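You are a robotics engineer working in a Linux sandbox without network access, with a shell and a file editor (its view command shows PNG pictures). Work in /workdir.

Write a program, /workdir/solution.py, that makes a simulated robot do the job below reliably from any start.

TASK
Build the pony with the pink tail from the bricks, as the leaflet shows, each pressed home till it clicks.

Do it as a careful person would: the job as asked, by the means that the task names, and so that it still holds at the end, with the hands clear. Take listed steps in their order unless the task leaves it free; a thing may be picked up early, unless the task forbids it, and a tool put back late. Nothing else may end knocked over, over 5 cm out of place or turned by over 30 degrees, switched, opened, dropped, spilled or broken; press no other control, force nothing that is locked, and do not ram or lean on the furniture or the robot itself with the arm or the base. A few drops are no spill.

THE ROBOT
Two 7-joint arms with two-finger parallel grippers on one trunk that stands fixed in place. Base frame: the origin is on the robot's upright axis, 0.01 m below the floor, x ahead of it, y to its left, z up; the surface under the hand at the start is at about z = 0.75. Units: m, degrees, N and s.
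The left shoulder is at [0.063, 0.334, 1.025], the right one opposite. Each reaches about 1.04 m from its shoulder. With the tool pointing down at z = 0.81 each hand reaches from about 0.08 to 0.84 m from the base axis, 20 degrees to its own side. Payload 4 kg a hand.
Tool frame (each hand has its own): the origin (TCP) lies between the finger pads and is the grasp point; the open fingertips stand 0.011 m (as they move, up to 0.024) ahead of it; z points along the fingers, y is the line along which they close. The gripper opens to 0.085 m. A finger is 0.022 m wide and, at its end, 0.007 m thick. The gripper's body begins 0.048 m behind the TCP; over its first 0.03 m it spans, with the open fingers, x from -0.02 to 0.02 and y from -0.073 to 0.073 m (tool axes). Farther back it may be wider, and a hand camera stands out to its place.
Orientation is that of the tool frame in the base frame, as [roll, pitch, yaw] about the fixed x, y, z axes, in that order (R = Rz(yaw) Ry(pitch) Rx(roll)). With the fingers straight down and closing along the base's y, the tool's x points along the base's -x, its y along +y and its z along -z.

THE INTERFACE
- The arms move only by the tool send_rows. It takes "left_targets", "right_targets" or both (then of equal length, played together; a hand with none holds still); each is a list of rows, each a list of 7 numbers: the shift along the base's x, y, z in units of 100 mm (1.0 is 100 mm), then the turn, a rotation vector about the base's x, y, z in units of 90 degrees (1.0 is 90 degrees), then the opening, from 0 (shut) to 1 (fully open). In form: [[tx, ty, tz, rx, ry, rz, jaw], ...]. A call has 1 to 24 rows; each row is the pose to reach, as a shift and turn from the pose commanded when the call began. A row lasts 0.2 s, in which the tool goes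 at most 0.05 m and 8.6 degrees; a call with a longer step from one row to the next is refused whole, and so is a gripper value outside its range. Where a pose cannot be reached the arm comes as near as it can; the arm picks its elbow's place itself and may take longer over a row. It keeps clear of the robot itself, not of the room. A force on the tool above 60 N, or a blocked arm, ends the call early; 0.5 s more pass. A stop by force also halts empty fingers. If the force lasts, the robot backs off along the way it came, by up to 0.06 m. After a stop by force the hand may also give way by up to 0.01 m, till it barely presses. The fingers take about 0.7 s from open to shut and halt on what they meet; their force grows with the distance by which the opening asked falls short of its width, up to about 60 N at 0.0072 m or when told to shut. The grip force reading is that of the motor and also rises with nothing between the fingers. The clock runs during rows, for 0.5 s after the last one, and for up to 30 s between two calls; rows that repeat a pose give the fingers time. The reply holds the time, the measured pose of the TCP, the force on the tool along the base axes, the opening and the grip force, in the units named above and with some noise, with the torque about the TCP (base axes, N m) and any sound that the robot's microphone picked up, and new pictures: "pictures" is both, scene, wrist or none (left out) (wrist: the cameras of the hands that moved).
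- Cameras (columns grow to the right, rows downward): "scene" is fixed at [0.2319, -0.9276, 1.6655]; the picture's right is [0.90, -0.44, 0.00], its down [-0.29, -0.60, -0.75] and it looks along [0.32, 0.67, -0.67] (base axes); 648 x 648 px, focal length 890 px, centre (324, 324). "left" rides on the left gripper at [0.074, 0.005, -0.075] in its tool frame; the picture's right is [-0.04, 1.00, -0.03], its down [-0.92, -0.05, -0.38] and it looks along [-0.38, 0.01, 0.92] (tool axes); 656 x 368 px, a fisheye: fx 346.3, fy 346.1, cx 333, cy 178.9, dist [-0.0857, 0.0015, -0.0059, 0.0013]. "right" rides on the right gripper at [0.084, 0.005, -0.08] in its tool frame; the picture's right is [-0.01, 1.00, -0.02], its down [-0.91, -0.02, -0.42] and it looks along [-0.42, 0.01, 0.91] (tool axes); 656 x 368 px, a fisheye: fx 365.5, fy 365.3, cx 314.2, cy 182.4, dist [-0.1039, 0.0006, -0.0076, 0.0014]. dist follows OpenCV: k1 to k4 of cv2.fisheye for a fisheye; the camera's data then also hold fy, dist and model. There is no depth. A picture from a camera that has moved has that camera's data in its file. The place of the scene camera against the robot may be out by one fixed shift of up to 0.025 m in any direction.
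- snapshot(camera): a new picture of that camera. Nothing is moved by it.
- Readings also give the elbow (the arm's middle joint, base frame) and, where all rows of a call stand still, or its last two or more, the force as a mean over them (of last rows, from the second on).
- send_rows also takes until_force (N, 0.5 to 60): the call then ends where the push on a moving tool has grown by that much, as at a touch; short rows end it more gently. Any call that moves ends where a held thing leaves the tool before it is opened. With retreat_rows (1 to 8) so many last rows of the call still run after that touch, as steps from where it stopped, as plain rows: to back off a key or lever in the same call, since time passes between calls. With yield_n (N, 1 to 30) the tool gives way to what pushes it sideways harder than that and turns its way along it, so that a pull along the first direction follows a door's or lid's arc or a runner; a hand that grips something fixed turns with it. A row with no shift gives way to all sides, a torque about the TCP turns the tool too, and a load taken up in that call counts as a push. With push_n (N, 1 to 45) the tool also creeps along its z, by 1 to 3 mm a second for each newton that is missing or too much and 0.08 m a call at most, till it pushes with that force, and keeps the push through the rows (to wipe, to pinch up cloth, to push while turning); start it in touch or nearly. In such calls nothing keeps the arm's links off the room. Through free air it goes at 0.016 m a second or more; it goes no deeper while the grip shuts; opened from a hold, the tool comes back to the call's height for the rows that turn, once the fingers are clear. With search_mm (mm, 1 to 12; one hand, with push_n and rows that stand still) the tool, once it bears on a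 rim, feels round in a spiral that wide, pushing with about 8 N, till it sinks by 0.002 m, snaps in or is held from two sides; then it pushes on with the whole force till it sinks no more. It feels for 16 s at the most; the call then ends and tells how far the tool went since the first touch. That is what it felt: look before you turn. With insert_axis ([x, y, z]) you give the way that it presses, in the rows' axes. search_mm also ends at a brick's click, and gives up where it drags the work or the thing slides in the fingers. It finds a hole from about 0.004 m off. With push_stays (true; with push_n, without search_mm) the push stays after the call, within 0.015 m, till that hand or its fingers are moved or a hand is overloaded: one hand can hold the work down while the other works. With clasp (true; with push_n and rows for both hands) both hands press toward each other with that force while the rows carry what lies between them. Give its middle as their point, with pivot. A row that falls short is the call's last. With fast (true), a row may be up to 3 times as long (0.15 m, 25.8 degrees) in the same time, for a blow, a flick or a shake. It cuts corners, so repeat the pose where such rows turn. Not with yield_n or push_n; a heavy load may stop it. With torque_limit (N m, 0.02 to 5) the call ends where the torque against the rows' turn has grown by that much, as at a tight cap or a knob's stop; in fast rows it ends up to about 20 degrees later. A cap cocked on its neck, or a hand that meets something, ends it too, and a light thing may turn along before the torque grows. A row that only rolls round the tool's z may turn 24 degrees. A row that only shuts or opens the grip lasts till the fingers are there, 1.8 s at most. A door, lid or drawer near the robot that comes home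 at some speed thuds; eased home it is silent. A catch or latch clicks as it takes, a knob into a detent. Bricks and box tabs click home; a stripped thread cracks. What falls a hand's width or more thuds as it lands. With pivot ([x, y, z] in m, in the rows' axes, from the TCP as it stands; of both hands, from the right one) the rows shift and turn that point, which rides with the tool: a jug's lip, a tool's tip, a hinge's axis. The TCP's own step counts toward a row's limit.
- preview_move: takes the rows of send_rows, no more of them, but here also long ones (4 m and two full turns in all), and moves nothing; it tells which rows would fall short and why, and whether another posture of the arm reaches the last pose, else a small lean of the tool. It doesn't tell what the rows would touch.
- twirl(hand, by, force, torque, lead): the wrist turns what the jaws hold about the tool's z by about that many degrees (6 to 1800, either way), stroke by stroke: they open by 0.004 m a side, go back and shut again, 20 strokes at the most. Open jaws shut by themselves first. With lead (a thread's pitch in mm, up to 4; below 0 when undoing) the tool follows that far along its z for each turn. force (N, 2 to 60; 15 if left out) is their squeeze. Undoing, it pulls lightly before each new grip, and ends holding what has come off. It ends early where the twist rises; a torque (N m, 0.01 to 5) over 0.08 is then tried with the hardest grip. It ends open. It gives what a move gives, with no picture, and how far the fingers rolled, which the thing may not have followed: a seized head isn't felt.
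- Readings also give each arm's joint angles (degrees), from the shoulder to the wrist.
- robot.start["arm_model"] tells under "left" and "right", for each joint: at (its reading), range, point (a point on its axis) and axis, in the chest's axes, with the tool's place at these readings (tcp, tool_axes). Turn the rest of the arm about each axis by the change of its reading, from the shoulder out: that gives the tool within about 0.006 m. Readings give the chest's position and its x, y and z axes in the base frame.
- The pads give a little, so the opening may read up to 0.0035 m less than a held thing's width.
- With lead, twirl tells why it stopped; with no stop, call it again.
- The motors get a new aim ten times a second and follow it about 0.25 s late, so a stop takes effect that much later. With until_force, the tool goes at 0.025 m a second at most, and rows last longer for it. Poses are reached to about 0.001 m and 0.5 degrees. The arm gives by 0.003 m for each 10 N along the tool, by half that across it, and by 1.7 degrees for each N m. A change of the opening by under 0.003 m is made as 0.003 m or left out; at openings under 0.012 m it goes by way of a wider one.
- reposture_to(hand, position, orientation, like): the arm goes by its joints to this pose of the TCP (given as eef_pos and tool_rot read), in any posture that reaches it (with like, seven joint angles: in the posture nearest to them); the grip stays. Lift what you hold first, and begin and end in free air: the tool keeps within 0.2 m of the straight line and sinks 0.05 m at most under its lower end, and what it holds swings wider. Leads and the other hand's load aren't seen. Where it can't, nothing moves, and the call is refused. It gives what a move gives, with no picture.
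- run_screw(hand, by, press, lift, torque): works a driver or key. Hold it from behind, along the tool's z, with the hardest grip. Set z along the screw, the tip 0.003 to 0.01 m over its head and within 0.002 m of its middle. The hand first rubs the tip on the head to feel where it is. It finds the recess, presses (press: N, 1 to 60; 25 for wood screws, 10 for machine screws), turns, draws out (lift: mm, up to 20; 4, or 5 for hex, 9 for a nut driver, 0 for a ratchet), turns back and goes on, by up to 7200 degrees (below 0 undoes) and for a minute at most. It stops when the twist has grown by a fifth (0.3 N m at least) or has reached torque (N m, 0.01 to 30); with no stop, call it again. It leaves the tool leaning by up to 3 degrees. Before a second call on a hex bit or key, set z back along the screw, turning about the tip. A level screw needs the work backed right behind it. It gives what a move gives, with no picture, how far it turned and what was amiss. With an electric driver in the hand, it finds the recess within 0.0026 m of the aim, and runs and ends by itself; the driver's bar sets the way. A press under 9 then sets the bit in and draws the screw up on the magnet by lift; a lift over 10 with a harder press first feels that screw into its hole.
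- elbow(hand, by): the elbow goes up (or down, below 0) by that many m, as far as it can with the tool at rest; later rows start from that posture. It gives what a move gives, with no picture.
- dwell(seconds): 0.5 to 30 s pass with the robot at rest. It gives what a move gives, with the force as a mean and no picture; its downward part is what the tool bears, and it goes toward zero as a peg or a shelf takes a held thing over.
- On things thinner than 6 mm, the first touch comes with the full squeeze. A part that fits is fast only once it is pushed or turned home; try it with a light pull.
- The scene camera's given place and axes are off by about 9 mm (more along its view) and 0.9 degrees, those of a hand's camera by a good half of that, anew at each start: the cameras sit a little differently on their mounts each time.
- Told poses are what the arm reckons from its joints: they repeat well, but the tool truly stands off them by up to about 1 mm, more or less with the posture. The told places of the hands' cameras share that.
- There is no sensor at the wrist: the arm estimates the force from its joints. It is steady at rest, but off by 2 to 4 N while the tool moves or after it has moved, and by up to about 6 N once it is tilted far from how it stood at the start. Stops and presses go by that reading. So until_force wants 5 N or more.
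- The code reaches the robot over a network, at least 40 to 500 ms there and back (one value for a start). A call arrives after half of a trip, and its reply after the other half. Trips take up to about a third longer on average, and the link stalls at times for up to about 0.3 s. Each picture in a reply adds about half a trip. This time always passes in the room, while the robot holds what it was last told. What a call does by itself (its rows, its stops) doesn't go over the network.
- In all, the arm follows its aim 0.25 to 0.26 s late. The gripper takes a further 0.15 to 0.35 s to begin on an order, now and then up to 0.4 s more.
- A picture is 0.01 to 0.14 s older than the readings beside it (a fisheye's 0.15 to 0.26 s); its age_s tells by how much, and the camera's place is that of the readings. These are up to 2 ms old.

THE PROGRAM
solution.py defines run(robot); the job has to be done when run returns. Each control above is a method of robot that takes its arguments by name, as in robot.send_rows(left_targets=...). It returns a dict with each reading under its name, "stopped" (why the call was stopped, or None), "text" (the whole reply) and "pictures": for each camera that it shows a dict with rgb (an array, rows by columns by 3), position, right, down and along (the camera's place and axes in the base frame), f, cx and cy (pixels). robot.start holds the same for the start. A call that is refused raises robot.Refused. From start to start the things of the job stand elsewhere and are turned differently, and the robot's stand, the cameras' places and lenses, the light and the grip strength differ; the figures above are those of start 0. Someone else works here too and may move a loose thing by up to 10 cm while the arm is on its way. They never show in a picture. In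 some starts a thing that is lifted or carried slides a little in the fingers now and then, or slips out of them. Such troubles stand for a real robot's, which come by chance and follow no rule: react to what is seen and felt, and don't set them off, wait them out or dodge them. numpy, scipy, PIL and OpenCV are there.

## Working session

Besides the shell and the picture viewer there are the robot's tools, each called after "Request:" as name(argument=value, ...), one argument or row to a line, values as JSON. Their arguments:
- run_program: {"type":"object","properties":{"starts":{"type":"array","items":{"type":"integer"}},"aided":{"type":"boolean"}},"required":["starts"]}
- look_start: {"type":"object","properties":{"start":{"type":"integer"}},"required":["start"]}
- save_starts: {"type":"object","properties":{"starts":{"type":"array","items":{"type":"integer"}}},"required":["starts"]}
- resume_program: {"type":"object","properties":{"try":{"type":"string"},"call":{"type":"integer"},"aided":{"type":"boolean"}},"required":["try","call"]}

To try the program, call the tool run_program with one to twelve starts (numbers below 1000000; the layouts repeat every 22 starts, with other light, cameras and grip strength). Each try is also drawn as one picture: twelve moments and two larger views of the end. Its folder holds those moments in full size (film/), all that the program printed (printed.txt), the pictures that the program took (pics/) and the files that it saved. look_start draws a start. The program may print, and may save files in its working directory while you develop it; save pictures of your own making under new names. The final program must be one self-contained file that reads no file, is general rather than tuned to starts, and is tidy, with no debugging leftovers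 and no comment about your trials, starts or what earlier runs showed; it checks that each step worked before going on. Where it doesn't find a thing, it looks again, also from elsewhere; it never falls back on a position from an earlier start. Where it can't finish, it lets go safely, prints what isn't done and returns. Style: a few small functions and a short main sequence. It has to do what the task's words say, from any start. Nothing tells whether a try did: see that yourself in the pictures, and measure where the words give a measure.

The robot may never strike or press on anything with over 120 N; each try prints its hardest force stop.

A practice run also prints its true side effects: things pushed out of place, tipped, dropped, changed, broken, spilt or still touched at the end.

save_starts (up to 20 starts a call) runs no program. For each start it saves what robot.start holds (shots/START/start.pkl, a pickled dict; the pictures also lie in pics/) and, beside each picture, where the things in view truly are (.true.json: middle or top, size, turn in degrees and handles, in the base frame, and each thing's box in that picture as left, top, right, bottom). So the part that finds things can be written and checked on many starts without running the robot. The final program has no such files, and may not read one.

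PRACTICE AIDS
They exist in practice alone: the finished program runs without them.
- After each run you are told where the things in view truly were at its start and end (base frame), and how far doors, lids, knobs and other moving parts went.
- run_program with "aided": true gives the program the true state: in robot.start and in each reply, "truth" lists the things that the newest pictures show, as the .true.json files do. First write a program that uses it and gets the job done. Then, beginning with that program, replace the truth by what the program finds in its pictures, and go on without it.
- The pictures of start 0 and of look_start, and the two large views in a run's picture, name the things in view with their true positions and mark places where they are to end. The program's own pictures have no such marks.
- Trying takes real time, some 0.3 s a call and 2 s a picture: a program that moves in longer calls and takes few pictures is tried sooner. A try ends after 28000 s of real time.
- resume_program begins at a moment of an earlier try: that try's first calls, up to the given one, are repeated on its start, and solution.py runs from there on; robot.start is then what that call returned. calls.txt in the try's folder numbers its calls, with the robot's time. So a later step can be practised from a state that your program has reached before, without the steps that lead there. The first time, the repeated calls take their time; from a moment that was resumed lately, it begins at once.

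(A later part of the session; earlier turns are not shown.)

```bash
cd /workdir && ls && ls dev && wc -l dev/p1.py dev/p2.py dev/p3.py && cat dev/mk.sh && cat dev/p3.py
```

```text
__pycache__
data
dev
m.png
m1.png
pics
runs
shots
solution.py
start0
v
base.py
calls.py
cmd.py
common.py
dbg.py
e1.py
e2.py
e3.py
e4.py
e5.py
e6.py
ed.py
fallen.py
fix4.pkl
hand0.py
leaf0.py
mk.sh
mkexp.py
mklay.py
mont.py
p1.py
p1_old.py
p1_v2.py
p1_v3.py
p2.py
p2_v1.py
p2_v2.py
p2_v3.py
p3.py
p3_v1.py
p3_v2.py
p3_v3.py
pecks.py
perch.py
pp.py
presses.py
sol.py
summ.py
t1.py
t_bias.py
t_cal.py
t_close.py
t_clut.py
t_corner.py
t_det.py
t_det2.py
t_fall.py
t_fall2.py
t_hp.py
t_leaf.py
t_map.py
t_peg.py
t_perch.py
t_plan.py
t_rad.py
t_sup.py
t_turn.py
t_view.py
v.py
vis0.py
  621 dev/p1.py
  285 dev/p2.py
  472 dev/p3.py
 1378 total
#!/bin/sh
# mk.sh [final]
cd /workdir; cat dev/p1.py dev/p2.py dev/p3.py > dev/sol.py
if [ "$1" = final ]; then cp dev/sol.py solution.py; else cat dev/sol.py dev/dbg.py > solution.py; fi
python -m py_compile solution.py && wc -l solution.py


# ---------------------------------------------------------------- what is where

class Bench:
    """The arms, and what they have seen of the table."""

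    def __init__(self, robot):
        self.arms = [Arm(robot, "left"), Arm(robot, "right")]
        self.base = pose([0.68, 0, 0.745], -90)  # a first guess, till it is seen
        self.built = []  # poses in the base plate's frame
        self.loose = []
        self.vacated = []
        self.leaflet = np.empty((0, 3))
        self.focus = self.base[:3, 3]  # where a hand was last at work

    @property
    def table(self):
        return self.base[2, 3]

    def model(self):
        return [Piece("green", BASE, self.base)] + [piece.at(self.base @ piece.place) for piece in self.built]

    def obstacles(self, without=None):
        """Points on the leaflet and on the pieces, and over the other things to the right of them all."""
        edge = min((spot[1] for spot in self.vacated + [piece.middle for piece in self.loose]), default=-1) - 0.085
        others = lattice([0.5, edge - 0.1, self.table + 0.04], [1.0, edge, self.table + 0.12], 0.03)
        pieces = [piece.points for piece in self.model() + self.loose if piece is not without]
        return np.vstack([self.leaflet, others, *pieces])

    def floor(self, piece, without):
        """The height of what the piece lies on."""
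        points = self.obstacles(without) - piece.foot
        under = points[(norm(points[:, :2], axis=1) < 0.02) & (points[:, 2] < 0.006)]
        return (under + piece.foot)[:, 2].max(initial=self.table)

    def gap_to_model(self, piece):
        return min(part.gap(piece.points).min() for part in self.model())

    def stands(self, piece):
        return piece.place[2, 2] > 0.9995 and abs(piece.place[2, 3] - self.table) < 0.002

    def missing(self):
        kinds = list(KIT)
        for piece in self.built + self.loose + [arm.held for arm in self.arms if arm.held]:
            kinds.remove(piece.kind)
        return kinds


def travel(bench, arm, goal):
    """Sends the other arm home, then takes this hand to the goal by a short way that leaves room."""
    for other in bench.arms:
        if other is not arm and distance(other.pose, other.home) > 0.02 and goal is not arm.home:
            send_home(bench, other)
    obstacles = bench.obstacles()

    def cost(way):
        path = arm.path(way, 0.02)
        gaps = np.array([room(hand, max(arm.opening, arm.width), obstacles) for hand in path])
        if arm.held:
            gaps = np.minimum(gaps, [arm.held.at(hand @ arm.held.place).gap(obstacles).min() for hand in path])
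        return len(path) + np.sum((np.maximum(0.03 - gaps, 0) / 0.008) ** 4)

    def raised(hand, level, farthest):
        return arm.within_reach(shifted(hand, [min(0, farthest - hand[0, 3]), 0, max(0, level - hand[2, 3])]))

    arm.move(*min(([raised(arm.aim, bench.table + height, farthest), raised(goal, bench.table + height, farthest), goal]
                   for height in (0.085, 0.11, 0.17, 0.23, 0.28) for farthest in (1.0, 0.7)), key=cost))


def send_home(bench, arm):
    with suppress(Trouble):
        travel(bench, arm, arm.home)
    arm.go_home()


def view_from(bench, arm, goal):
    travel(bench, arm, arm.within_reach(goal))
    return arm.look(arm.bodies() + [bench.leaflet[bench.leaflet[:, 2] > bench.table + 0.03]])


def see_base(bench, arm, view, guess, play=ON_TABLE):
    """Updates the base plate's pose if the view shows it near the guess."""
    view.hide(arm.bodies() + [apply(guess, piece.points) for piece in bench.built])
    place = fit_base(view, guess, play)
    if place is not None:
        bench.base = pose([*place[:2, 3], bench.table if play is ON_TABLE else place[2, 3]], yaw_of(place))
    return place


def spot_base(bench, arm, view, play):
    """Like see_base, wherever the view has the base plate."""
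    for guess in base_guesses(view, bench.table):
        yaw = yaw_of(bench.base) + wrap(yaw_of(guess) - yaw_of(bench.base), 180)
        middle = view.on_level(view.project(guess[:3, 3]), bench.table) if play is ON_TABLE else guess[:3, 3]
        place = see_base(bench, arm, view, pose(middle, yaw), play)
        if place is not None:
            return place
    return see_base(bench, arm, view, bench.base) if bench.built else None


def find_base(bench, arm, play=ON_TABLE):
    for ahead, aside in [(-0.06, 0), (0, 0.1), (0, -0.1), (-0.14, 0.08), (-0.14, -0.08), (0.03, 0)]:
        view = view_from(bench, arm, tool(bench.base[:3, 3] + [ahead, aside, 0.24], 0, 24))
        if spot_base(bench, arm, view, play) is not None:
            return
    raise Trouble("the base plate wasn't found")


def calibrate(bench, arm):
    """Finds how the hand's camera truly sits, by looking at the base plate from several sides."""
    sightings = []
    find_base(bench, arm, ANYHOW)
    for heading, tilt, away in 3 * [(-90, 40, 0.19), (-45, 55, 0.21), (-35, 15, 0.17), (0, 30, 0.24), (20, 50, 0.2)]:
        view = view_from(bench, arm, arm.aimed_at(bench.base[:3, 3], heading * arm.side, tilt, away))
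        place = spot_base(bench, arm, view, ANYHOW)
        if place is None:
            find_base(bench, arm, ANYHOW)
            continue
        sightings.append((view.told, place))
        if len(sightings) >= 5:
            mount, base, misfit = solve_mount(sightings[-5:])
            if misfit < 0.002:
                arm.mount, bench.base = mount, base
                return base[2, 3]
    raise Trouble(f"the {arm.name} camera's pictures of the base plate don't agree")


def look_down(bench, arm, x, y):
    return view_from(bench, arm, tool([x, y, bench.table + 0.21], 0, 24 if x < 0.75 else 32))


def look_over_table(bench, ahead=0.0, aside=0.0):
    return [look_down(bench, bench.arms[y < 0], x + ahead, y + aside * np.sign(y))
            for y in (0.3, 0.1, -0.1, -0.3) for x in (0.52, 0.64, 0.76)[::1 if y in (0.3, -0.1) else -1]]


def look_around(bench, spot):
    middle = np.clip([spot[0] - 0.04, spot[1]], [0.52, -0.4], [0.76, 0.4])
    return [look_down(bench, bench.arms[int(spot[1] < 0)], x, y)
            for x, y in middle + [(-0.05, 0.06), (0.04, 0.06), (0.04, -0.06), (-0.05, -0.06)]]


def take_stock(bench, views, efforts):
    """Forgets the loose pieces that the views don't bear out, and looks for the missing ones."""
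    bench.loose = [piece for piece in bench.loose if all(likeness(*pair) > 0.35 for pair in witnesses(views, piece)[:1])]
    for effort in efforts:
        if bench.missing():
            bench.loose += find_pieces(views, bench.missing(), bench.model() + bench.loose, effort)


def read_leaflet(bench):
    """Notes where the leaflet stands, and returns the colours that it gives for PEG_PLACES."""
    arm, found = bench.arms[1], []
    for ahead, aside in [(-0.02, -0.12), (-0.08, -0.22), (-0.02, 0), (-0.12, -0.05), (0.02, -0.25)]:
        view = view_from(bench, arm, tool(bench.base[:3, 3] + [ahead, aside, 0.21], 0, 55))
        found += panels(view, bench.table)
        if found:
            break
    else:
        raise Trouble("the leaflet's picture from above wasn't found")
    bench.leaflet = leaflet_points(found[0][1])
    for heading in (-8, 8):
        found += panels(view_from(bench, arm, arm.aimed_at(found[0][1].mean(axis=0), heading, 58, 0.24)), bench.table)
    bench.leaflet = leaflet_points(max(found, key=lambda panel: panel[0])[1])
    return peg_colours(found)


def get_ready(bench):
    """Finds the base plate, the leaflet and the pieces; returns the steps as pieces on the base plate."""
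    for arm in bench.arms:
        arm.go_home()
    bench.base[2, 3] = np.mean([calibrate(bench, arm) for arm in bench.arms])
    parts = PONY + [(colour, PEG, *place) for colour, place in zip(read_leaflet(bench), PEG_PLACES)]
    take_stock(bench, look_over_table(bench), [UPRIGHT])
    return [Piece(colour, shape, pose([(col - 4.5) * PITCH, (row - 2.5) * PITCH, (level + 1) * PLATE]))
            for colour, shape, col, row, level in parts]


# ---------------------------------------------------------------- planning a move

def free_spots(bench, without=None):
    """Roomy places on the table among those where the pieces lay."""
    points = bench.obstacles(without)[:, :2]
    spots = bench.vacated + ([without.middle] if without else [])
    spots = spots + [(a + b) / 2 for a, b in combinations(spots + [piece.middle for piece in bench.loose], 2)]
    chosen = []
    for spot in sorted(spots, key=lambda spot: abs(spot[0] - 0.6) + 0.3 * abs(spot[1])):
        if norm(points - spot[:2], axis=1).min() > 0.055 and all(norm((spot - other)[:2]) > 0.1 for other in chosen):
            chosen.append(np.array([*spot[:2], bench.table]))
    return chosen[:4]


def neighbours(bench, step):
    """The built pieces that the step's piece has to slide down along, from tail to head."""
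    beside = [piece for piece in bench.built if piece.gap(step.middle) < step.shape.half[0] + 0.002
              and piece.place[2, 3] + piece.shape.height > step.place[2, 3] + 0.001]
    return sorted(beside, key=lambda piece: piece.middle[0])


def seat_holds(bench, step):
    seat = step.at(bench.base @ step.place)
    return holds(bench.arms, seat, grips(step.shape, True), bench.obstacles(), 0.008, bool(neighbours(bench, step)))


def first_holds(bench, piece, without):
    """The holds for taking a piece that stands, or for tipping one that has fallen over."""
    if piece.place[2, 2] < 0.6:
        choices = tipping_grips(piece, bench.floor(piece, without))
    else:
        choices = grips(piece.shape) if bench.stands(piece) else []
    return holds(bench.arms, piece, choices, bench.obstacles(without))


def table_holds(bench, arm, held, width, tilt, without=None):
    """The holds that bring a piece, given in the tool frame, down on a free spot with the hand at that tilt."""
    hand, obstacles = tool([0, 0, 0], 0, tilt), bench.obstacles(without)
    piece, grip = held.at(hand @ held.place), [("down", inv(held.place), width, 0)]
    lift = max(0, piece.foot[2] - apply(hand, [[-PAD, 0, fingertip(width)], [PAD, 0, fingertip(width)]])[:, 2].min())
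    return [hold for spot, yaw in product(free_spots(bench, without), range(0, 360, 30))
            for hold in holds([arm], piece.set_on(spot + lift * UP, yaw), grip, obstacles).values()]


def detours(bench, first, seats):
    """Cost, first hold and last hold of the moves that put the piece down in a handier pose."""
    tilt = sum(TIPPING_LEANS) - tilt_of(first.hand) if first.kind == "tip" else tilt_of(first.hand)
    for last in table_holds(bench, first.arm, first.piece.at(inv(first.grip)), first.width, tilt, first.piece):
        nexts = first_holds(bench, last.piece, first.piece)
        rest = [cheapest_move(nexts, seats)[0]] + [hold.cost for hold in nexts.values() if hold.kind == "tip"]
        yield first.cost + last.cost + 3 + min(*rest, 10 if first.kind == "tip" else 30), first, last


def plan(bench, pieces, seats):
    """The first and the last hold of the best move that brings one of the pieces to a seat, or nearer to it."""
    starts = [first_holds(bench, piece, piece) for piece in pieces]
    moves = [cheapest_move(options, seats) for options in starts]
    if all(move[0] > 12 for move in moves):
        for piece, options in zip(pieces, starts):
            options |= holds(bench.arms, piece, pinches(piece, bench.floor(piece, piece)), bench.obstacles(piece))
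            for arm in bench.arms:
                first = cheapest(hold for hold in options.values() if hold.arm is arm)
                moves += detours(bench, first, seats) if first else []
    return min(moves, key=lambda move: move[0])[1:]


# ---------------------------------------------------------------- handling a piece

def withdraw(hold, part=1.0):
    arm = hold.arm
    arm.move(shifted(arm.aim, 0.01 * UP), shifted(arm.aim, part * hold.back), step=0.01)


def look_closely(bench, piece, view):
    """The piece's exact pose, if it lies as it was thought to."""
    guesses = [piece.set_on(piece.foot, turn).place for turn in (0, -7, 7)]
    piece = piece.at(fit(view, piece.shape, guesses, 0.008))
    rival = max((fit_at(view, piece.at(turn), piece.foot) for turn in rests(piece.shape)), key=lambda p: merit(view, p))
    if merit(view, rival) > max(merit(view, piece), 0) + 0.01 and norm(turn_between(piece.place, rival.place)) > 10:
        bench.loose.append(rival)
        raise Trouble(f"the {piece} lies differently")
    if support(view, piece.shape, piece.place) < (0.5 if bench.stands(piece) else 0.25):
        raise Trouble(f"the {piece} is no longer where it was")
    return piece.place


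def pick_up(bench, hold):
    arm, piece = hold.arm, hold.piece
    arm.opening = hold.width + 0.014
    travel(bench, arm, hold.hover)
    bench.loose.remove(piece)
    hand = look_closely(bench, piece, arm.look()) @ hold.grip
    arm.move(shifted(hand, 0.6 * hold.back))
    arm.move(hand, step=0.005, until_force=12)
    arm.set_opening(0)
    if arm.width < 0.004 or abs(arm.width - hold.width) > (0.025 if hold.kind == "pinch" else 0.003):
        arm.set_opening(hold.width + 0.014)
        raise Trouble(f"the fingers missed the {piece}")
    arm.held = piece.at(inv(hold.grip))
    bench.vacated.append(piece.middle)
    withdraw(hold, 0.6)


def let_go(hold, spare):
    hold.arm.held = None
    hold.arm.set_opening(hold.arm.width + spare)
    withdraw(hold)


def put_down(bench, hold):
    travel(bench, hold.arm, hold.hover)
    hold.arm.send(hold.arm.path([shifted(hold.hand, 0.01 * UP), hold.hand], 0.005), until_force=10)
    let_go(hold, 0.014)
    bench.focus = hold.piece.middle
    if bench.stands(hold.piece):
        bench.loose.append(hold.piece)


def put_finger_on(bench, piece):
    """Sets the shut fingertips on top of a piece of the model."""
    obstacles = bench.obstacles()
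    hold = cheapest(holds(bench.arms, piece, touches(piece.shape), obstacles[piece.gap(obstacles) > 0.005], 0).values())
    if not hold:
        raise Trouble(f"no finger gets at the {piece}")
    hold.arm.opening, hold.arm.clicks = 0, 0
    travel(bench, hold.arm, hold.hover)
    before = bench.base
    if see_base(bench, hold.arm, hold.arm.look(), before) is None:
        raise Trouble("the base plate is no longer where it was")
    hold.arm.move(bench.base @ inv(before) @ hold.hand, step=0.005, until_force=10)
    return hold


def draw_base_near(bench):
    """Draws the base plate toward the robot by its near studs, so that the head's far side turns to the right arm."""
    along = np.clip(round((yaw_of(bench.base) + 115) / 6), -4, 4) * PITCH
    hold = put_finger_on(bench, Piece("green", FLAT, bench.base @ pose([along, -2 * PITCH, 0])))
    pull = -0.03 * bench.base[:3, 1]
    hold.arm.send(hold.arm.path([shifted(hold.arm.aim, part * pull - 0.006 * UP) for part in (0, 1)], 0.003))
    withdraw(hold)
    bench.base = shifted(bench.base, pull / 2)
    find_base(bench, hold.arm)


def see_held(arm, view):
    """Updates the held piece's pose in the fingers."""
    shape = arm.held.shape
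    play = (0.01, 0.003, 0.001, 0.003, 0.01, 0.1 if shape is ROUND else 0.01)
    place = refine(view, shape, search(view, shape, [arm.pose @ arm.held.place], 0.008)[0], play, arm.heading(arm.pose))
    if support(view, shape, place) < 0.3:
        raise Trouble(f"the {arm.held} sits badly in the fingers")
    arm.held = arm.held.at(inv(arm.pose) @ place)


def seated_hand(bench, arm, step):
    """Looks at the held piece and the base plate; returns the hand's pose with the piece home."""
    view = arm.look()
    see_held(arm, view)
    if see_base(bench, arm, view, bench.base) is None:
        raise Trouble("the base plate is no longer where it was")
    seat, now = bench.base @ step.place, arm.pose @ arm.held.place
    turn = yaw_of(now) - yaw_of(seat)
    return seat @ pose(yaw=turn - wrap(turn, step.shape.period or 1e-6)) @ inv(arm.held.place)


def press_home(bench, step, hold):
    """Lowers the piece clear of its neighbours and presses; if it only stands on the studs, tries a little aside.

    Between two neighbours, it brushes the taller one so as to miss the other's edge. Returns whether it clicked.
    """
    arm, beside = hold.arm, neighbours(bench, step)
    aside = 0.002 * bench.base[:3, :3] @ unit((step.middle - beside[-1].middle) * [1, 1, 0]) if beside else 0
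    low, brush = (0.018 * UP, -aside) if len(beside) > 1 else (0.0085 * UP, 0)
    force = {PEG: 14, BEAM: 33}.get(step.shape, 26)
    travel(bench, arm, hold.hover)
    hand = seated_hand(bench, arm, step)
    way = shifted(hand, aside + hold.back)
    for count in range(18):
        arm.move(way, shifted(hand, aside + low), step=0.005, until_force=10)
        nudge = pose(yaw=45 + 137.5 * count)[:3, 0] * 0.0006 * np.sqrt(count)
        hand, arm.clicks = shifted(seated_hand(bench, arm, step), nudge - 0.15 * aside), 0
        arm.send(arm.path([shifted(hand, by) for by in (brush + low - 0.001 * UP, brush + low / 2, 0.001 * UP)], 0.002))
        sunk = arm.press(force, force / 2)
        if arm.clicks > 0 or (sunk > 0.0005 and step.shape is not PEG):
            bench.built.append(step)
            let_go(hold, 0.009)
            return arm.clicks > 0
        if sunk > 0.002:
            break
        way = shifted(arm.aim, 0.004 * UP)
    raise Trouble(f"the {step} doesn't go onto its studs")


def press_with_finger(bench, step):
    """For a piece that slid in the fingers before it clicked."""
    for _ in range(2):
        hold = put_finger_on(bench, step.at(bench.base @ step.place))
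        arm = hold.arm
        proud = (arm.pose - hold.hand)[2, 3] - arm.press(42)
        withdraw(hold)
        if arm.clicks > 0:
            return True
    if abs(proud) > 0.0025:
        bench.built.remove(step)
        if proud > 0:
            bench.loose.append(step.at(shifted(bench.base @ step.place, proud * UP)))
        raise Trouble(f"the {step} isn't on its studs")
    print(f"The {step} is down, but no click was heard.")
    return True


# ---------------------------------------------------------------- the job

def advance(bench, step):
    """Does the next thing that brings the step's piece toward its seat, and tells whether it is home now."""
    if step in bench.built:
        return press_with_finger(bench, step)
    strays = [piece for piece in bench.loose if bench.gap_to_model(piece) < 0.008]
    pieces = strays[:1] or [piece for piece in bench.loose if piece.kind == step.kind]
    seats = {} if strays else seat_holds(bench, step)
    first, last = plan(bench, pieces, seats)
    awkward = not strays and all(hold.cost > 9 for hold in seats.values())
    if (awkward or (not first and bench.gap_to_model(pieces[0]) < 0.06)) and bench.base[0, 3] > 0.6:
        draw_base_near(bench)
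        return False
    if not first:
        bench.loose.remove(pieces[0])
        raise Trouble(f"no hand gets at the {pieces[0]}")
    pick_up(bench, first)
    if last.kind != "down":
        return press_home(bench, step, last)
    put_down(bench, last)
    if first.kind == "tip":
        send_home(bench, first.arm)
    return False


def back_off(bench):
    """Draws the working hand back, sets down what it holds and sends it home."""
    for arm in bench.arms:
        if distance(arm.pose, arm.home) < 0.02:
            continue
        bench.focus, tilt = apply(arm.pose, 0.03 * UP), tilt_of(arm.aim)
        if not arm.held and arm.width > arm.opening + 0.004:
            arm.set_opening(min(arm.width + 0.009, FULL_OPENING))
        arm.send(arm.path([arm.within_reach(shifted(arm.aim, 0.03 * UP - 0.02 * arm.aim[:3, 2]))], 0.01))
        if arm.held:
            find_base(bench, arm)
            hold = cheapest(table_holds(bench, arm, arm.held, arm.width, tilt))
            if not hold:
                raise Trouble(f"there is no room to put the {arm.held} down")
            put_down(bench, hold)
        send_home(bench, arm)


def recover(bench):
    """Backs off and looks again, first where the hand was and then, while a piece is missing, everywhere."""
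    back_off(bench)
    find_base(bench, bench.arms[int(bench.focus[1] < 0)])
    views = look_around(bench, bench.focus)
    take_stock(bench, views, [FALLEN])
    for offset in [(0, 0), (-0.07, 0.1), (0.04, -0.09)]:
        if bench.missing():
            views += look_over_table(bench, *offset)
            take_stock(bench, views, [FALLEN, PERCHED, LEANING])


def add(bench, step):
    upset = False
    for _ in range(18):
        try:
            if upset or step.kind in bench.missing():
                recover(bench)
            upset = False
            if step not in bench.built and all(piece.kind != step.kind for piece in bench.loose):
                break
            if advance(bench, step):
                return
        except Trouble as trouble:
            print(f"Trying again: {trouble}.")
            upset = True
    raise Trouble(f"the {step} " + ("wasn't found" if step.kind in bench.missing() else "couldn't be pressed home"))


def run(robot):
    bench = Bench(robot)
    try:
        for step in get_ready(bench):
            add(bench, step)
    except Trouble as trouble:
        print(f"The pony isn't finished: {trouble}. {len(KIT) - len(bench.built)} pieces are not on.")
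    with suppress(Trouble):
        back_off(bench)
```

```bash
cd /workdir && cat dev/p2.py
```

```text
# ---------------------------------------------------------------- the hands

FULL_OPENING = 0.085
REACH = 0.725  # from shoulder to wrist, with the elbow still a little bent
HAND_LENGTH, PAD = 0.309, 0.011  # wrist to TCP, and half a finger's width
LEANS = (-10, 0, 10, 18, 26, 34, 42, 50, 58)
TIPPING_LEANS = (-30, 60)
EASY_POSTURE = [-15, 10, 0, 110, 0, 38, 0]


class Trouble(Exception):
    """A step didn't work out."""


def tool(at, heading, tilt):
    """The hand pointing down, then tilted to point toward the heading, with its camera on top."""
    return pose(at, heading, -tilt, 180)


def tilt_of(hand):
    return np.degrees(np.arctan2(hand[2, 0], -hand[2, 2]))


def fingertip(opening):
    return np.sqrt(0.0571 ** 2 - (opening / 2 - 0.0049) ** 2) - 0.0328


@lru_cache
def hand_boxes(opening):
    """Lower and upper corners of boxes round the hand's +y half, the finger's parts first."""
    inner, tip = opening / 2 + 0.002, fingertip(opening)
    return np.array([
        [(-PAD, inner, tip - 0.018), (PAD, inner + 0.009, tip)],
        [(-0.013, inner, tip - 0.036), (0.013, inner + 0.02, tip - 0.018)],
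        [(-0.021, inner, -0.048), (0.021, inner + 0.034, tip - 0.036)],
        [(-0.021, 0, -0.078), (0.021, 0.068, -0.03)],
        [(-0.04, 0, -0.11), (0.04, 0.068, -0.075)],
        [(-0.065, 0, -0.125), (0.04, 0.027, -0.083)],
        [(0.04, 0, -0.125), (0.106, 0.02, -0.075)],
        [(0.04, 0, -0.178), (0.087, 0.048, -0.135)],
        [(-0.046, 0, -0.36), (0.046, 0.046, -0.11)]])


def room(hand, opening, points):
    """The least distance between the hand and the points."""
    local = apply(inv(hand), points)
    local[:, 1] = np.abs(local[:, 1])
    local = local[np.all((local > [-0.1, -1, -0.4]) & (local < [0.14, 0.11, 0.06]), axis=1), None]
    low, high = np.moveaxis(hand_boxes(opening), 1, 0)
    return norm(np.maximum(np.maximum(low - local, local - high), 0), axis=2).min(initial=0.035)


class Arm:
    def __init__(self, robot, name):
        self.robot, self.name = robot, name
        self.side = 1 if name == "left" else -1
        self.shoulder = np.array([0.063, 0.334 * self.side, 1.025])
        self.home = tool([0.5, 0.45 * self.side, 1.0], 0, 22)
        self.mount = np.eye(4)
        self.opening = FULL_OPENING
        self.held = None  # the piece in the fingers, with its pose in the tool frame
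        self.clicks = 0  # less the pops of pieces that came off again
        self.snags = []  # poses that it failed to get to
        self.read(robot.start)
        self.aim = self.pose

    def read(self, reply):
        self.pose = pose(reply[f"{self.name}_eef_pos"], *reply[f"{self.name}_tool_rot"][::-1])
        self.width = reply[f"{self.name}_grip_width"]
        self.load = reply[f"{self.name}_contact_force"][2]
        heard = reply.get("heard") or ""
        self.clicks += heard.count("click") - heard.count("pop")
        return reply

    def heading(self, hand):
        """Where the hand is turned to, within the range that the wrist can wind through."""
        return wrap(np.degrees(np.arctan2(hand[0, 1], -hand[1, 1])) + 45 * self.side) - 45 * self.side

    def to_wrist(self, hand):
        return apply(hand, -HAND_LENGTH * UP) - self.shoulder

    def strain(self, hand):
        """A cost for bringing the hand there; infinite out of the arm's reach."""
        wrist = self.to_wrist(hand)
        twist = self.side * (self.heading(hand) - np.degrees(np.arctan2(wrist[1], wrist[0])))
        outward = hand[:2, 2] @ unit(wrist[:2])
        bent_back = outward < 1.6 * norm(wrist) - 1.45
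        if not 0.3 < norm(wrist) < REACH or not -150 < twist < 115 or bent_back or self.side * hand[1, 3] < -0.3:
            return np.inf
        snags = sum(distance(hand, snag) < 0.02 and norm(turn_between(hand, snag)) < 20 for snag in self.snags)
        return (max(0, norm(wrist) - 0.64) / 0.04) ** 2 + (twist / 100) ** 4 + 30 * max(0, outward - 0.7) + 2 * snags

    def within_reach(self, hand):
        wrist = self.to_wrist(hand)
        return shifted(hand, unit(wrist * [1, 1, 0]) * min(0, REACH - 0.015 - norm(wrist)))

    def steps(self, start, end, step):
        shift, spin = (end - start)[:3, 3], self.heading(end) - self.heading(start)
        lean = turn_between(start, pose(yaw=-spin) @ end)
        count = int(max(norm(shift) / step, np.hypot(norm(lean), spin) / 7.5)) + 1
        return [pose(start[:3, 3] + shift * part, spin * part) @ small_move([0, 0, 0, *np.radians(lean) * part])
                @ shifted(start, -start[:3, 3]) for part in np.arange(1, count + 1) / count]

    def path(self, goals, step):
        return [hand for start, end in zip([self.aim, *goals], goals) for hand in self.steps(start, end, step)]

    def send(self, hands, **options):
        rows = [[*(hand - self.aim)[:3, 3] * 10, *turn_between(self.aim, hand) / 90, self.opening / FULL_OPENING]
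                for hand in hands]
        try:
            reply = self.read(self.robot.send_rows(**{f"{self.name}_targets": np.array(rows).tolist()}, **options))
        except self.robot.Refused as refusal:
            raise Trouble(f"a move was refused ({refusal})") from None
        self.aim = self.pose if reply["stopped"] else hands[-1]
        if self.held and self.width < 0.004:
            lost, self.held = self.held, None
            raise Trouble(f"the {lost} slipped out of the fingers")
        return reply

    def move(self, *goals, step=0.035, **options):
        """Goes straight from goal to goal, and checks that the hand has arrived."""
        path = self.path(goals, step)
        for first in range(0, len(path), 22):
            stopped = self.send(path[first:first + 22], **options)["stopped"]
            if stopped and "left the tool" in stopped and not self.held:
                return self.move(*goals, step=step, **options)
            if stopped:
                break
        if distance(self.pose, goals[-1]) > 0.005 or norm(turn_between(self.pose, goals[-1])) > 3:
            self.snags.append(goals[-1])
            raise Trouble(f"the {self.name} hand didn't get to its goal")

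    def set_opening(self, opening):
        self.opening = opening
        self.send([self.aim] * 3)

    def press(self, force, probe=np.inf):
        """Bears down till a click or that force, then eases off; returns how far the hand sank.

        What hasn't given at all under the probe force is pressed no harder. The arm gives mostly at its
        shoulder, so the aim swings about the shoulder to keep the hand level.
        """
        start, top, sunk = self.aim, self.pose[2, 3], 0
        out = (start[:3, 3] - self.shoulder) * [1, 1, 0]
        swing = pose(self.shoulder) @ small_move([0, 0, 0, *np.cross(UP, out) * 0.004 / (out @ out)]) @ pose(-self.shoulder)
        for _ in range(12):
            if self.clicks > 0 or self.load > (force if sunk > 0.00015 else min(force, probe)) or sunk > 0.006:
                break
            level = small_move([0, 0, 0, *np.radians(turn_between(self.pose, start)) @ self.aim[:3, :3] / 2])
            if self.send([swing @ self.aim @ level] * 2)["stopped"]:
                return sunk
            sunk = max(sunk, top - self.pose[2, 3])
        self.send(self.path([shifted(start, (self.pose - start)[:3, 3])], 0.004))
        return sunk

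    def go_home(self):
        """Swings the arm, in free air, into its easy posture, if need be by way of a straight wrist."""
        angles = Rotation.from_matrix(self.home[:3, :3]).as_euler("xyz", degrees=True)
        for tilt in (45, 65, 22):
            try:
                self.read(self.robot.reposture_to(hand=self.name, position=self.home[:3, 3].tolist(),
                                                  orientation=angles.tolist(), like=EASY_POSTURE))
                self.aim = self.home if distance(self.pose, self.home) < 0.003 else self.pose
                return
            except self.robot.Refused:
                self.move(tool(self.home[:3, 3] + [0.05, 0, 0.1], 0, tilt))

    def look(self, hidden=()):
        return View(self.send([self.aim] * 2, pictures="wrist")["pictures"][self.name], self.mount, hidden)

    def aimed_at(self, point, heading, tilt, away):
        """The hand's pose from which its camera has the point straight ahead, that far away."""
        return tool(point, heading, tilt) @ pose([0.38 * away - 0.08, 0, 0.078 - 0.925 * away])

    def bodies(self):
        """Sets of points for the fingers' parts and for what they hold."""
        parts = [lattice(*box, 1) * [1, sign, 1] for box in hand_boxes(self.width)[:3] for sign in (1, -1)]
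        return [apply(self.pose, points) for points in parts + ([self.held.points] if self.held else [])]


# ---------------------------------------------------------------- choosing grips

@dataclass
class Hold:
    """An arm's grip on a piece at some place."""
    cost: float
    arm: Arm
    kind: object
    piece: Piece
    grip: np.ndarray  # the tool's pose in the piece's frame
    width: float
    back: np.ndarray  # the way by which the hand comes and goes

    @property
    def hand(self):
        return self.piece.place @ self.grip

    @property
    def hover(self):
        return shifted(self.hand, self.back)


def upright_grip(shape, turn, lean):
    """The grip and its width, with the pads low on the piece but clear of studs below, and bearing on its middle."""
    width = 2 * shape.half[1 if turn % 180 == 0 else 0]
    clear, top = (0.0065 if shape.height == BRICK else 0.0008), shape.height
    if shape is SLOPE and turn % 180:
        clear, top = 0.0008, PLATE
    pad = apply(tool([0, 0, 0], 0, lean), lattice([-PAD, 0, -0.03], [PAD, 0, 0], 0.001))
    rise = clear - pad[:, 2].min()
    ahead = min(-pad[pad[:, 2] + rise < top, 0].mean(), PITCH - 0.0013 - pad[:, 0].max())
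    return pose(yaw=turn) @ tool([ahead, 0, rise], 0, lean) @ pose(-fingertip(width) * UP), width


@lru_cache(maxsize=None)
def grips(shape, firm=False):
    """Kind, tool pose, width and cost of the grips on a shape; grips of one kind differ only by its symmetry."""
    turns = range(0, 360, 15 if shape is PEG else 180 if shape is BEAM or (shape is SLOPE and firm) else 90)
    return [((turn % (shape.period or 1), lean), *upright_grip(shape, turn, lean), 5 * (shape is SLOPE and turn % 180 > 0))
            for turn in turns for lean in LEANS]


def touches(shape):
    """Like grips, for the shut fingers' lower edge on top of the piece."""
    top = shape.height * UP + (np.mean(shape.studs, axis=0) * 0.75 + STUD_HEIGHT * UP if shape.studs else 0)
    return [("touch", tool(top, turn, lean) @ pose([PAD * np.sign(lean), 0, -fingertip(0)]), 0, 0)
            for turn in range(0, 360, 90) for lean in LEANS]


def pinch(piece, floor, heading, lean):
    """The grip and its width for a piece that lies anyhow, with the fingertips just over the floor."""
    points = apply(pose(yaw=-heading), piece.points)
    (length, width, height), (x, y, _) = np.ptp(points, axis=0), (points.min(axis=0) + points.max(axis=0)) / 2
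    ahead, _, rise = np.abs(tool([0, 0, 0], 0, lean)[:3, 0]) * PAD
    tip = [x + np.sign(lean) * (min(length / 2 + 0.002, 0.015) - ahead), y, floor + max(0.001, height / 2 - 0.016) + rise]
    return inv(piece.place) @ pose(yaw=heading) @ tool(tip, 0, lean) @ pose(-fingertip(PITCH) * UP), width


def pinches(piece, floor):
    """Like grips, for pinches from all sides; the narrow ones cost least."""
    options = [pinch(piece, floor, heading, lean) for heading in range(0, 360, 15) for lean in LEANS]
    least = min(width for _, width in options)
    return [("pinch", grip, width, 15 + 300 * (width - least)) for grip, width in options if width < 0.06]


def tipping_grips(piece, floor):
    """Like grips, for those from which the hand's swing to its other tipping lean turns the studs up most."""
    x, y, _ = min(piece.place[:3, :3].T, key=lambda axis: abs(axis[2]))
    options = []
    for heading, (lean, other) in product(np.degrees(np.arctan2(y, x)) + [0, 90, 180, 270], permutations(TIPPING_LEANS)):
        grip, width = pinch(piece, floor, heading, lean)
        if width < 0.06:
            options.append(((tool([0, 0, 0], 0, other) @ inv(grip))[2, 2], grip, width))
    best = max(option[0] for option in options)
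    return [("tip", grip, width, 0) for upright, grip, width in options if upright > best - 0.4]


def holds(arms, piece, choices, obstacles, spare=0.014, from_above=False):
    """The cheapest hold on the piece for each arm and kind of grip, with room to open the fingers by spare."""
    best = {}
    obstacles = obstacles[norm(obstacles - piece.middle, axis=1) < 0.35]
    for arm, (kind, grip, width, cost) in product(arms, choices):
        hand = piece.place @ grip
        back = 0.035 * UP if from_above else -0.065 * hand[:3, 2]
        way = [hand] + [shifted(hand, 0.01 * UP + part * back) for part in (0, 0.5, 1)]
        cost += max(map(arm.strain, way)) + ((tilt_of(hand) - 20) / 22) ** 2
        if cost < (best[arm, kind].cost if (arm, kind) in best else np.inf):
            least = min(room(spot, width + spare, obstacles) for spot in way)
            scrapes = room(hand, width - 0.004, obstacles) < 0.001
            cost += 0.01 / (least + 0.0001) + 10 * scrapes
            if least > 0.001 and ((arm, kind) not in best or cost < best[arm, kind].cost):
                best[arm, kind] = Hold(cost, arm, kind, piece, grip, width, 0.01 * UP + back)
    return best


def cheapest(options):
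    return min(options, key=lambda hold: hold.cost, default=None)


def cheapest_move(starts, ends):
    """Cost, first hold and last hold of the best move that keeps one grip throughout."""
    moves = [(starts[key].cost + ends[key].cost, starts[key], ends[key]) for key in starts if key in ends]
    return min(moves, key=lambda move: move[0], default=(np.inf, None, None))
```

```bash
cd /workdir && sed -n 1,330p dev/p1.py
```

```text
"""Builds the brick pony on the green base plate, step by step as its leaflet shows.

Poses are 4 x 4 matrices in the robot's base frame. A piece's origin is the middle of its underside.
"""
from contextlib import suppress
from dataclasses import dataclass
from functools import lru_cache
from itertools import combinations, permutations, product

import cv2
import numpy as np
from numpy.linalg import inv, norm
from scipy.optimize import least_squares
from scipy.spatial.transform import Rotation

# ---------------------------------------------------------------- the kit

PITCH, BRICK, PLATE = 0.016, 0.0192, 0.0064
STUD_HEIGHT, STUD_RADIUS, DOT_RADIUS, TUBE_RADIUS = 0.0042, 0.0048, 0.0029, 0.0068
UP = np.array([0.0, 0.0, 1.0])


@dataclass(frozen=True)
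class Shape:
    name: str
    cols: int
    rows: int
    height: float
    period: int  # degrees after which it looks the same again; 0 if it always does
    round: bool = False

    @property
    def half(self):
        return np.array([self.cols * PITCH - 0.0005, self.rows * PITCH - 0.0005, self.height]) / 2

    @property
    def studs(self):
        cols = {"tile": [], "slope": [1]}.get(self.name, range(self.cols))
        return [np.array([i - (self.cols - 1) / 2, j - (self.rows - 1) / 2, 0]) * PITCH
                for i in cols for j in range(self.rows)]


BASE = Shape("base plate", 10, 6, PLATE, 180)
SQUARE = Shape("2x2 brick", 2, 2, BRICK, 90)
HEAD = Shape("2x3 brick", 3, 2, BRICK, 180)
BEAM = Shape("2x6 brick", 6, 2, BRICK, 180)
ROUND = Shape("round brick", 2, 2, BRICK, 90, round=True)
SLOPE = Shape("slope", 2, 2, BRICK, 360)
FLAT = Shape("plate", 2, 2, PLATE, 90)
TILE = Shape("tile", 2, 2, PLATE, 90)
PEG = Shape("1x1 round brick", 1, 1, BRICK, 0, round=True)

# Colour, shape, then the middle's column and row on the base and the level in plate heights.
# Columns run from tail to head, rows from the leaflet's lower side to its upper one.
PONY = [
    ("pink", ROUND, 1.5, 2.5, 0), ("purple", SQUARE, 3.5, 2.5, 0), ("purple", SQUARE, 7.5, 2.5, 0),
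    ("pink", ROUND, 1.5, 2.5, 3), ("white", SQUARE, 3.5, 2.5, 3), ("white", SQUARE, 7.5, 2.5, 3),
    ("pink", SLOPE, 1.5, 2.5, 6), ("white", BEAM, 5.5, 2.5, 6),
    ("white", SLOPE, 3.5, 2.5, 9), ("teal", FLAT, 5.5, 2.5, 9), ("white", SQUARE, 7.5, 2.5, 9),
    ("white", SQUARE, 7.5, 2.5, 12), ("yellow", TILE, 5.5, 2.5, 10),
    ("white", HEAD, 8, 2.5, 15),
    ("pink", SLOPE, 7.5, 2.5, 18),
]
# The two ears and the three flowers; which colour goes where is read from the leaflet.
PEG_PLACES = [(8, 3, 21), (8, 2, 21), (9, 5, 0), (5, 0, 0), (0, 0, 0)]
PEG_COLOURS = ("red", "red", "yellow", "yellow", "blue")
KIT = [part[:2] for part in PONY] + [(colour, PEG) for colour in PEG_COLOURS]


# ---------------------------------------------------------------- geometry

def pose(at=(0, 0, 0), yaw=0.0, pitch=0.0, roll=0.0):
    matrix = np.eye(4)
    matrix[:3, :3] = Rotation.from_euler("xyz", [roll, pitch, yaw], degrees=True).as_matrix()
    matrix[:3, 3] = at
    return matrix


def small_move(values):
    """The pose for a shift and a rotation vector."""
    matrix = pose(values[:3])
    matrix[:3, :3] = Rotation.from_rotvec(values[3:6]).as_matrix()
    return matrix


def shifted(matrix, by):
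    return pose(by) @ matrix


def apply(matrix, points):
    return np.asarray(points) @ matrix[:3, :3].T + matrix[:3, 3]


def unit(vectors):
    return vectors / (norm(vectors, axis=-1, keepdims=True) + 1e-12)


def wrap(angle, period=360):
    return (angle + period / 2) % period - period / 2


def yaw_of(matrix):
    return np.degrees(np.arctan2(matrix[1, 0], matrix[0, 0]))


def turn_between(start, end):
    return Rotation.from_matrix(end[:3, :3] @ start[:3, :3].T).as_rotvec(degrees=True)


def distance(a, b):
    return norm(a[:3, 3] - b[:3, 3])


def circle(count):
    angles = np.arange(count) * 2 * np.pi / count
    return np.column_stack([np.cos(angles), np.sin(angles), np.zeros(count)])


def lattice(low, high, step):
    """Points that fill a box, its corners among them."""
    return np.array(list(product(*(np.linspace(a, b, int((b - a) / step) + 2) for a, b in zip(low, high)))))


@lru_cache(maxsize=None)
def body_points(shape):
    """Points that stand for the shape when room is measured."""
    points = lattice(shape.half * [-1, -1, 0], shape.half * [1, 1, 2], 0.012)
    if shape.round:
        points = np.vstack([circle(12) * shape.half[0] + z * UP for z in np.linspace(0, shape.height, 3)])
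    if shape is SLOPE:
        points[:, 2] = np.minimum(points[:, 2], BRICK + points[:, 0] * (BRICK - PLATE) / PITCH)
    return np.vstack([points, *(stud + (shape.height + STUD_HEIGHT) * UP for stud in shape.studs)])


def rests(shape):
    """The turns with which the shape can lie on a table: upright, upside down, and on its sides."""
    sides = [pose(pitch=90) @ pose(yaw=side) for side in range(0, shape.period or 1, 30 if shape.round else 90)]
    return [pose(), pose(pitch=-141 if shape is SLOPE else 180), *sides]


@dataclass(eq=False)
class Piece:
    colour: str
    shape: Shape
    place: np.ndarray

    def __str__(self):
        return f"{self.colour} {self.shape.name}"

    def at(self, place):
        return Piece(self.colour, self.shape, place)

    @property
    def kind(self):
        return self.colour, self.shape

    @property
    def middle(self):
        return apply(self.place, self.shape.half[2] * UP)

    @property
    def points(self):
        return apply(self.place, body_points(self.shape))

    @property
    def foot(self):
        """The point under its middle that is level with its lowest one."""
        return np.array([*self.middle[:2], self.points[:, 2].min()])

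    def set_on(self, spot, turn=0):
        return self.at(pose(spot, turn) @ shifted(self.place, -self.foot))

    def gap(self, points):
        """How far the points are from the box round the piece's body."""
        local = apply(inv(self.place), points) - self.shape.half[2] * UP
        return norm(np.maximum(np.abs(local) - self.shape.half, 0), axis=-1)


# ---------------------------------------------------------------- edge models of the pieces

CREASE, RIM, HOLE = range(3)  # a sharp edge, a round side's outline, the edge of a dark hollow


def line_edge(a, b, normal, other, kind=CREASE):
    """Samples of an edge: place, tangent, the normals of both faces, kind and length."""
    length = norm(b - a)
    count = max(1, round(length / 0.002))
    return [[*(a + (b - a) * (i + 0.5) / count), *unit(b - a), *normal, *other, kind, length / count]
            for i in range(count)]


def circle_edge(centre, radius, normal, kind=CREASE):
    """Likewise for a circle; with a negative radius, the hollow lies outside it."""
    count = max(12, round(abs(radius) / 0.00032))
    return [[*(centre + radius * out), *np.cross(normal, out), *normal, *(normal if kind == HOLE else out),
             kind, 2 * np.pi * abs(radius) / count] for out in circle(count)]


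def cylinder_edges(foot, radius, height):
    samples = circle_edge(foot + height * UP, radius, UP)
    ring = circle(72 if radius > STUD_RADIUS else 24)
    for i in range(0, len(ring), 2):
        start = foot + radius * ring[i]
        samples += line_edge(start, start + height * UP, ring[i - 1], ring[i + 1], RIM)
    return samples


def block_edges(shape):
    (x, y, _), top = shape.half, shape.height
    left = [(0, top), (-x, PLATE)] if shape is SLOPE else [(-x, top)]
    corners = np.array([(u, 0, z) for u, z in [(-x, 0), (x, 0), (x, top), *left]])
    side = np.array([0.0, 1.0, 0.0])
    normals = unit(np.cross(side, np.roll(corners, -1, axis=0) - corners))
    samples = []
    for i, corner in enumerate(corners):
        samples += line_edge(corner - y * side, corner + y * side, normals[i - 1], normals[i])
        for out in (side, -side):
            samples += line_edge(corners[i - 1] + y * out, corner + y * out, normals[i - 1], out)
    return samples


def underside_edges(shape):
    rings = list(product((np.arange(1, shape.cols) - shape.cols / 2) * PITCH, (STUD_RADIUS, -TUBE_RADIUS)))
    if shape.round:
        rings = [(0, shape.half[0] - 0.0027)]
    return sum((circle_edge([x, 0, 0], radius, -UP, HOLE) for x, radius in rings), [])


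@lru_cache(maxsize=None)
def edge_model(shape):
    if shape.round:
        radius = shape.half[0]
        samples = cylinder_edges(0 * UP, radius, shape.height) + circle_edge(0 * UP, radius, -UP)
    else:
        samples = block_edges(shape)
    for stud in shape.studs:
        foot = stud + shape.height * UP
        samples += circle_edge(foot + STUD_HEIGHT * UP, DOT_RADIUS, UP, HOLE)
        samples += cylinder_edges(foot, STUD_RADIUS, STUD_HEIGHT)
    return np.array(samples + underside_edges(shape))


def visible_edges(shape, place, eye):
    """Points, tangents, lengths, and masks for holes and for stud sides, of the edges seen from eye."""
    model = edge_model(shape)
    sight = unit(apply(inv(place), eye) - model[:, :3])
    hole, stud = model[:, 12] == HOLE, model[:, 2] > shape.height + 1e-6
    first, second = (np.sum(sight * model[:, i:i + 3], axis=1) > 0.35 * hole for i in (6, 9))
    seen = np.where(model[:, 12] == RIM, first ^ second, first | second) & (~stud | (sight[:, 2] > -0.2))
    lengths = model[:, 13] * norm(np.cross(sight, model[:, 3:6]), axis=1) * np.where(stud & (sight[:, 2] < 0.5), 0.4, 1)
    parts = apply(place, model[:, :3]), model[:, 3:6] @ place[:3, :3].T, lengths, hole, stud & ~hole
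    return [part[seen] for part in parts]


# ---------------------------------------------------------------- seeing

class View:
    """A hand camera's picture; mount corrects the camera's told place."""

    def __init__(self, picture, mount, bodies=()):
        self.rgb = picture["rgb"]
        self.log = cv2.GaussianBlur(np.log(self.rgb.astype(np.float32) + 12), (0, 0), 0.6)
        self.focal = np.array([picture["f"], picture["fy"]])
        self.centre = np.array([picture["cx"], picture["cy"]])
        self.lens = [*picture["dist"][::-1], 1]
        self.told = np.eye(4)
        self.told[:3] = np.column_stack([picture[key] for key in ("right", "down", "along", "position")])
        self.pose = self.told @ mount
        self.hide(bodies)

    def hide(self, bodies):
        """From now on, leaves out the lens's dark corners and what these sets of points cover."""
        self.clear = np.zeros(self.rgb.shape[:2], np.uint8)
        cv2.circle(self.clear, self.centre.astype(int), int(0.46 * self.rgb.shape[1]), 1, -1)
        for points in filter(len, bodies):
            cv2.fillConvexPoly(self.clear, cv2.convexHull(self.project(points).astype(np.int32)), 0)
        self.clear = cv2.erode(self.clear, np.ones((7, 7)), borderValue=0)

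    @property
    def eye(self):
        return self.pose[:3, 3]

    def project(self, points):
        local = (points - self.eye) @ self.pose[:3, :3]
        radius = np.hypot(local[..., 0], local[..., 1]) + 1e-12
        angle = np.minimum(np.arctan2(radius, local[..., 2]), 1.3)
        scale = angle * np.polyval(self.lens, angle ** 2) / radius
        return local[..., :2] * scale[..., None] * self.focal + self.centre

    def rays(self, pixels):
        flat = (np.asarray(pixels) - self.centre) / self.focal
        angles = np.linspace(0, 1.3, 300)
        angle = np.interp(norm(flat, axis=-1), angles * np.polyval(self.lens, angles ** 2), angles)
        local = np.concatenate([unit(flat) * np.sin(angle)[..., None], np.cos(angle)[..., None]], axis=-1)
        return local @ self.pose[:3, :3].T

    def on_level(self, pixels, z):
        rays = self.rays(pixels)
        return self.eye + rays * ((z - self.eye[2]) / np.minimum(rays[..., 2:], -0.01))

    def shows(self, points):
        pixels = np.clip(self.project(points).astype(int), 0, np.array(self.clear.shape[::-1]) - 1)
        return self.clear[pixels[..., 1], pixels[..., 0]] > 0

    def sample(self, grid):
        """The picture's log colours at a two-dimensional array of points."""
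        pixels = self.project(grid).astype(np.float32)
        return cv2.remap(self.log, pixels, None, cv2.INTER_CUBIC, borderMode=cv2.BORDER_REPLICATE)

    def pixel_size(self, point):
        return norm(point - self.eye) / self.focal[0]


GAMMA = 1.5
FAINT = 0.03  # change of log brightness per pixel below which an edge hardly counts


def level_grid(centre, count, step):
    offsets = (np.arange(count) - (count - 1) / 2) * step
    return centre + np.dstack([*np.meshgrid(offsets, offsets), np.zeros((count, count))])


def search(view, shape, guesses, reach):
    """The guesses, each shifted along the table by up to reach to where it fits best, the likeliest first."""
    cell = 0.001
    centre = apply(guesses[0], shape.half[2] * UP)
    size, slack = int((norm(shape.half) + 0.016) / cell), int(reach / cell)
    grid = level_grid(centre, 2 * (2 * (size + slack) + 1), cell / 2)
    dy, dx = np.gradient(view.sample(grid), cell / 2 / view.pixel_size(centre), axis=(0, 1))
    xx, yy, xy = (np.mean(a * b, axis=2) for a, b in ((dx, dx), (dy, dy), (dx, dy)))
```

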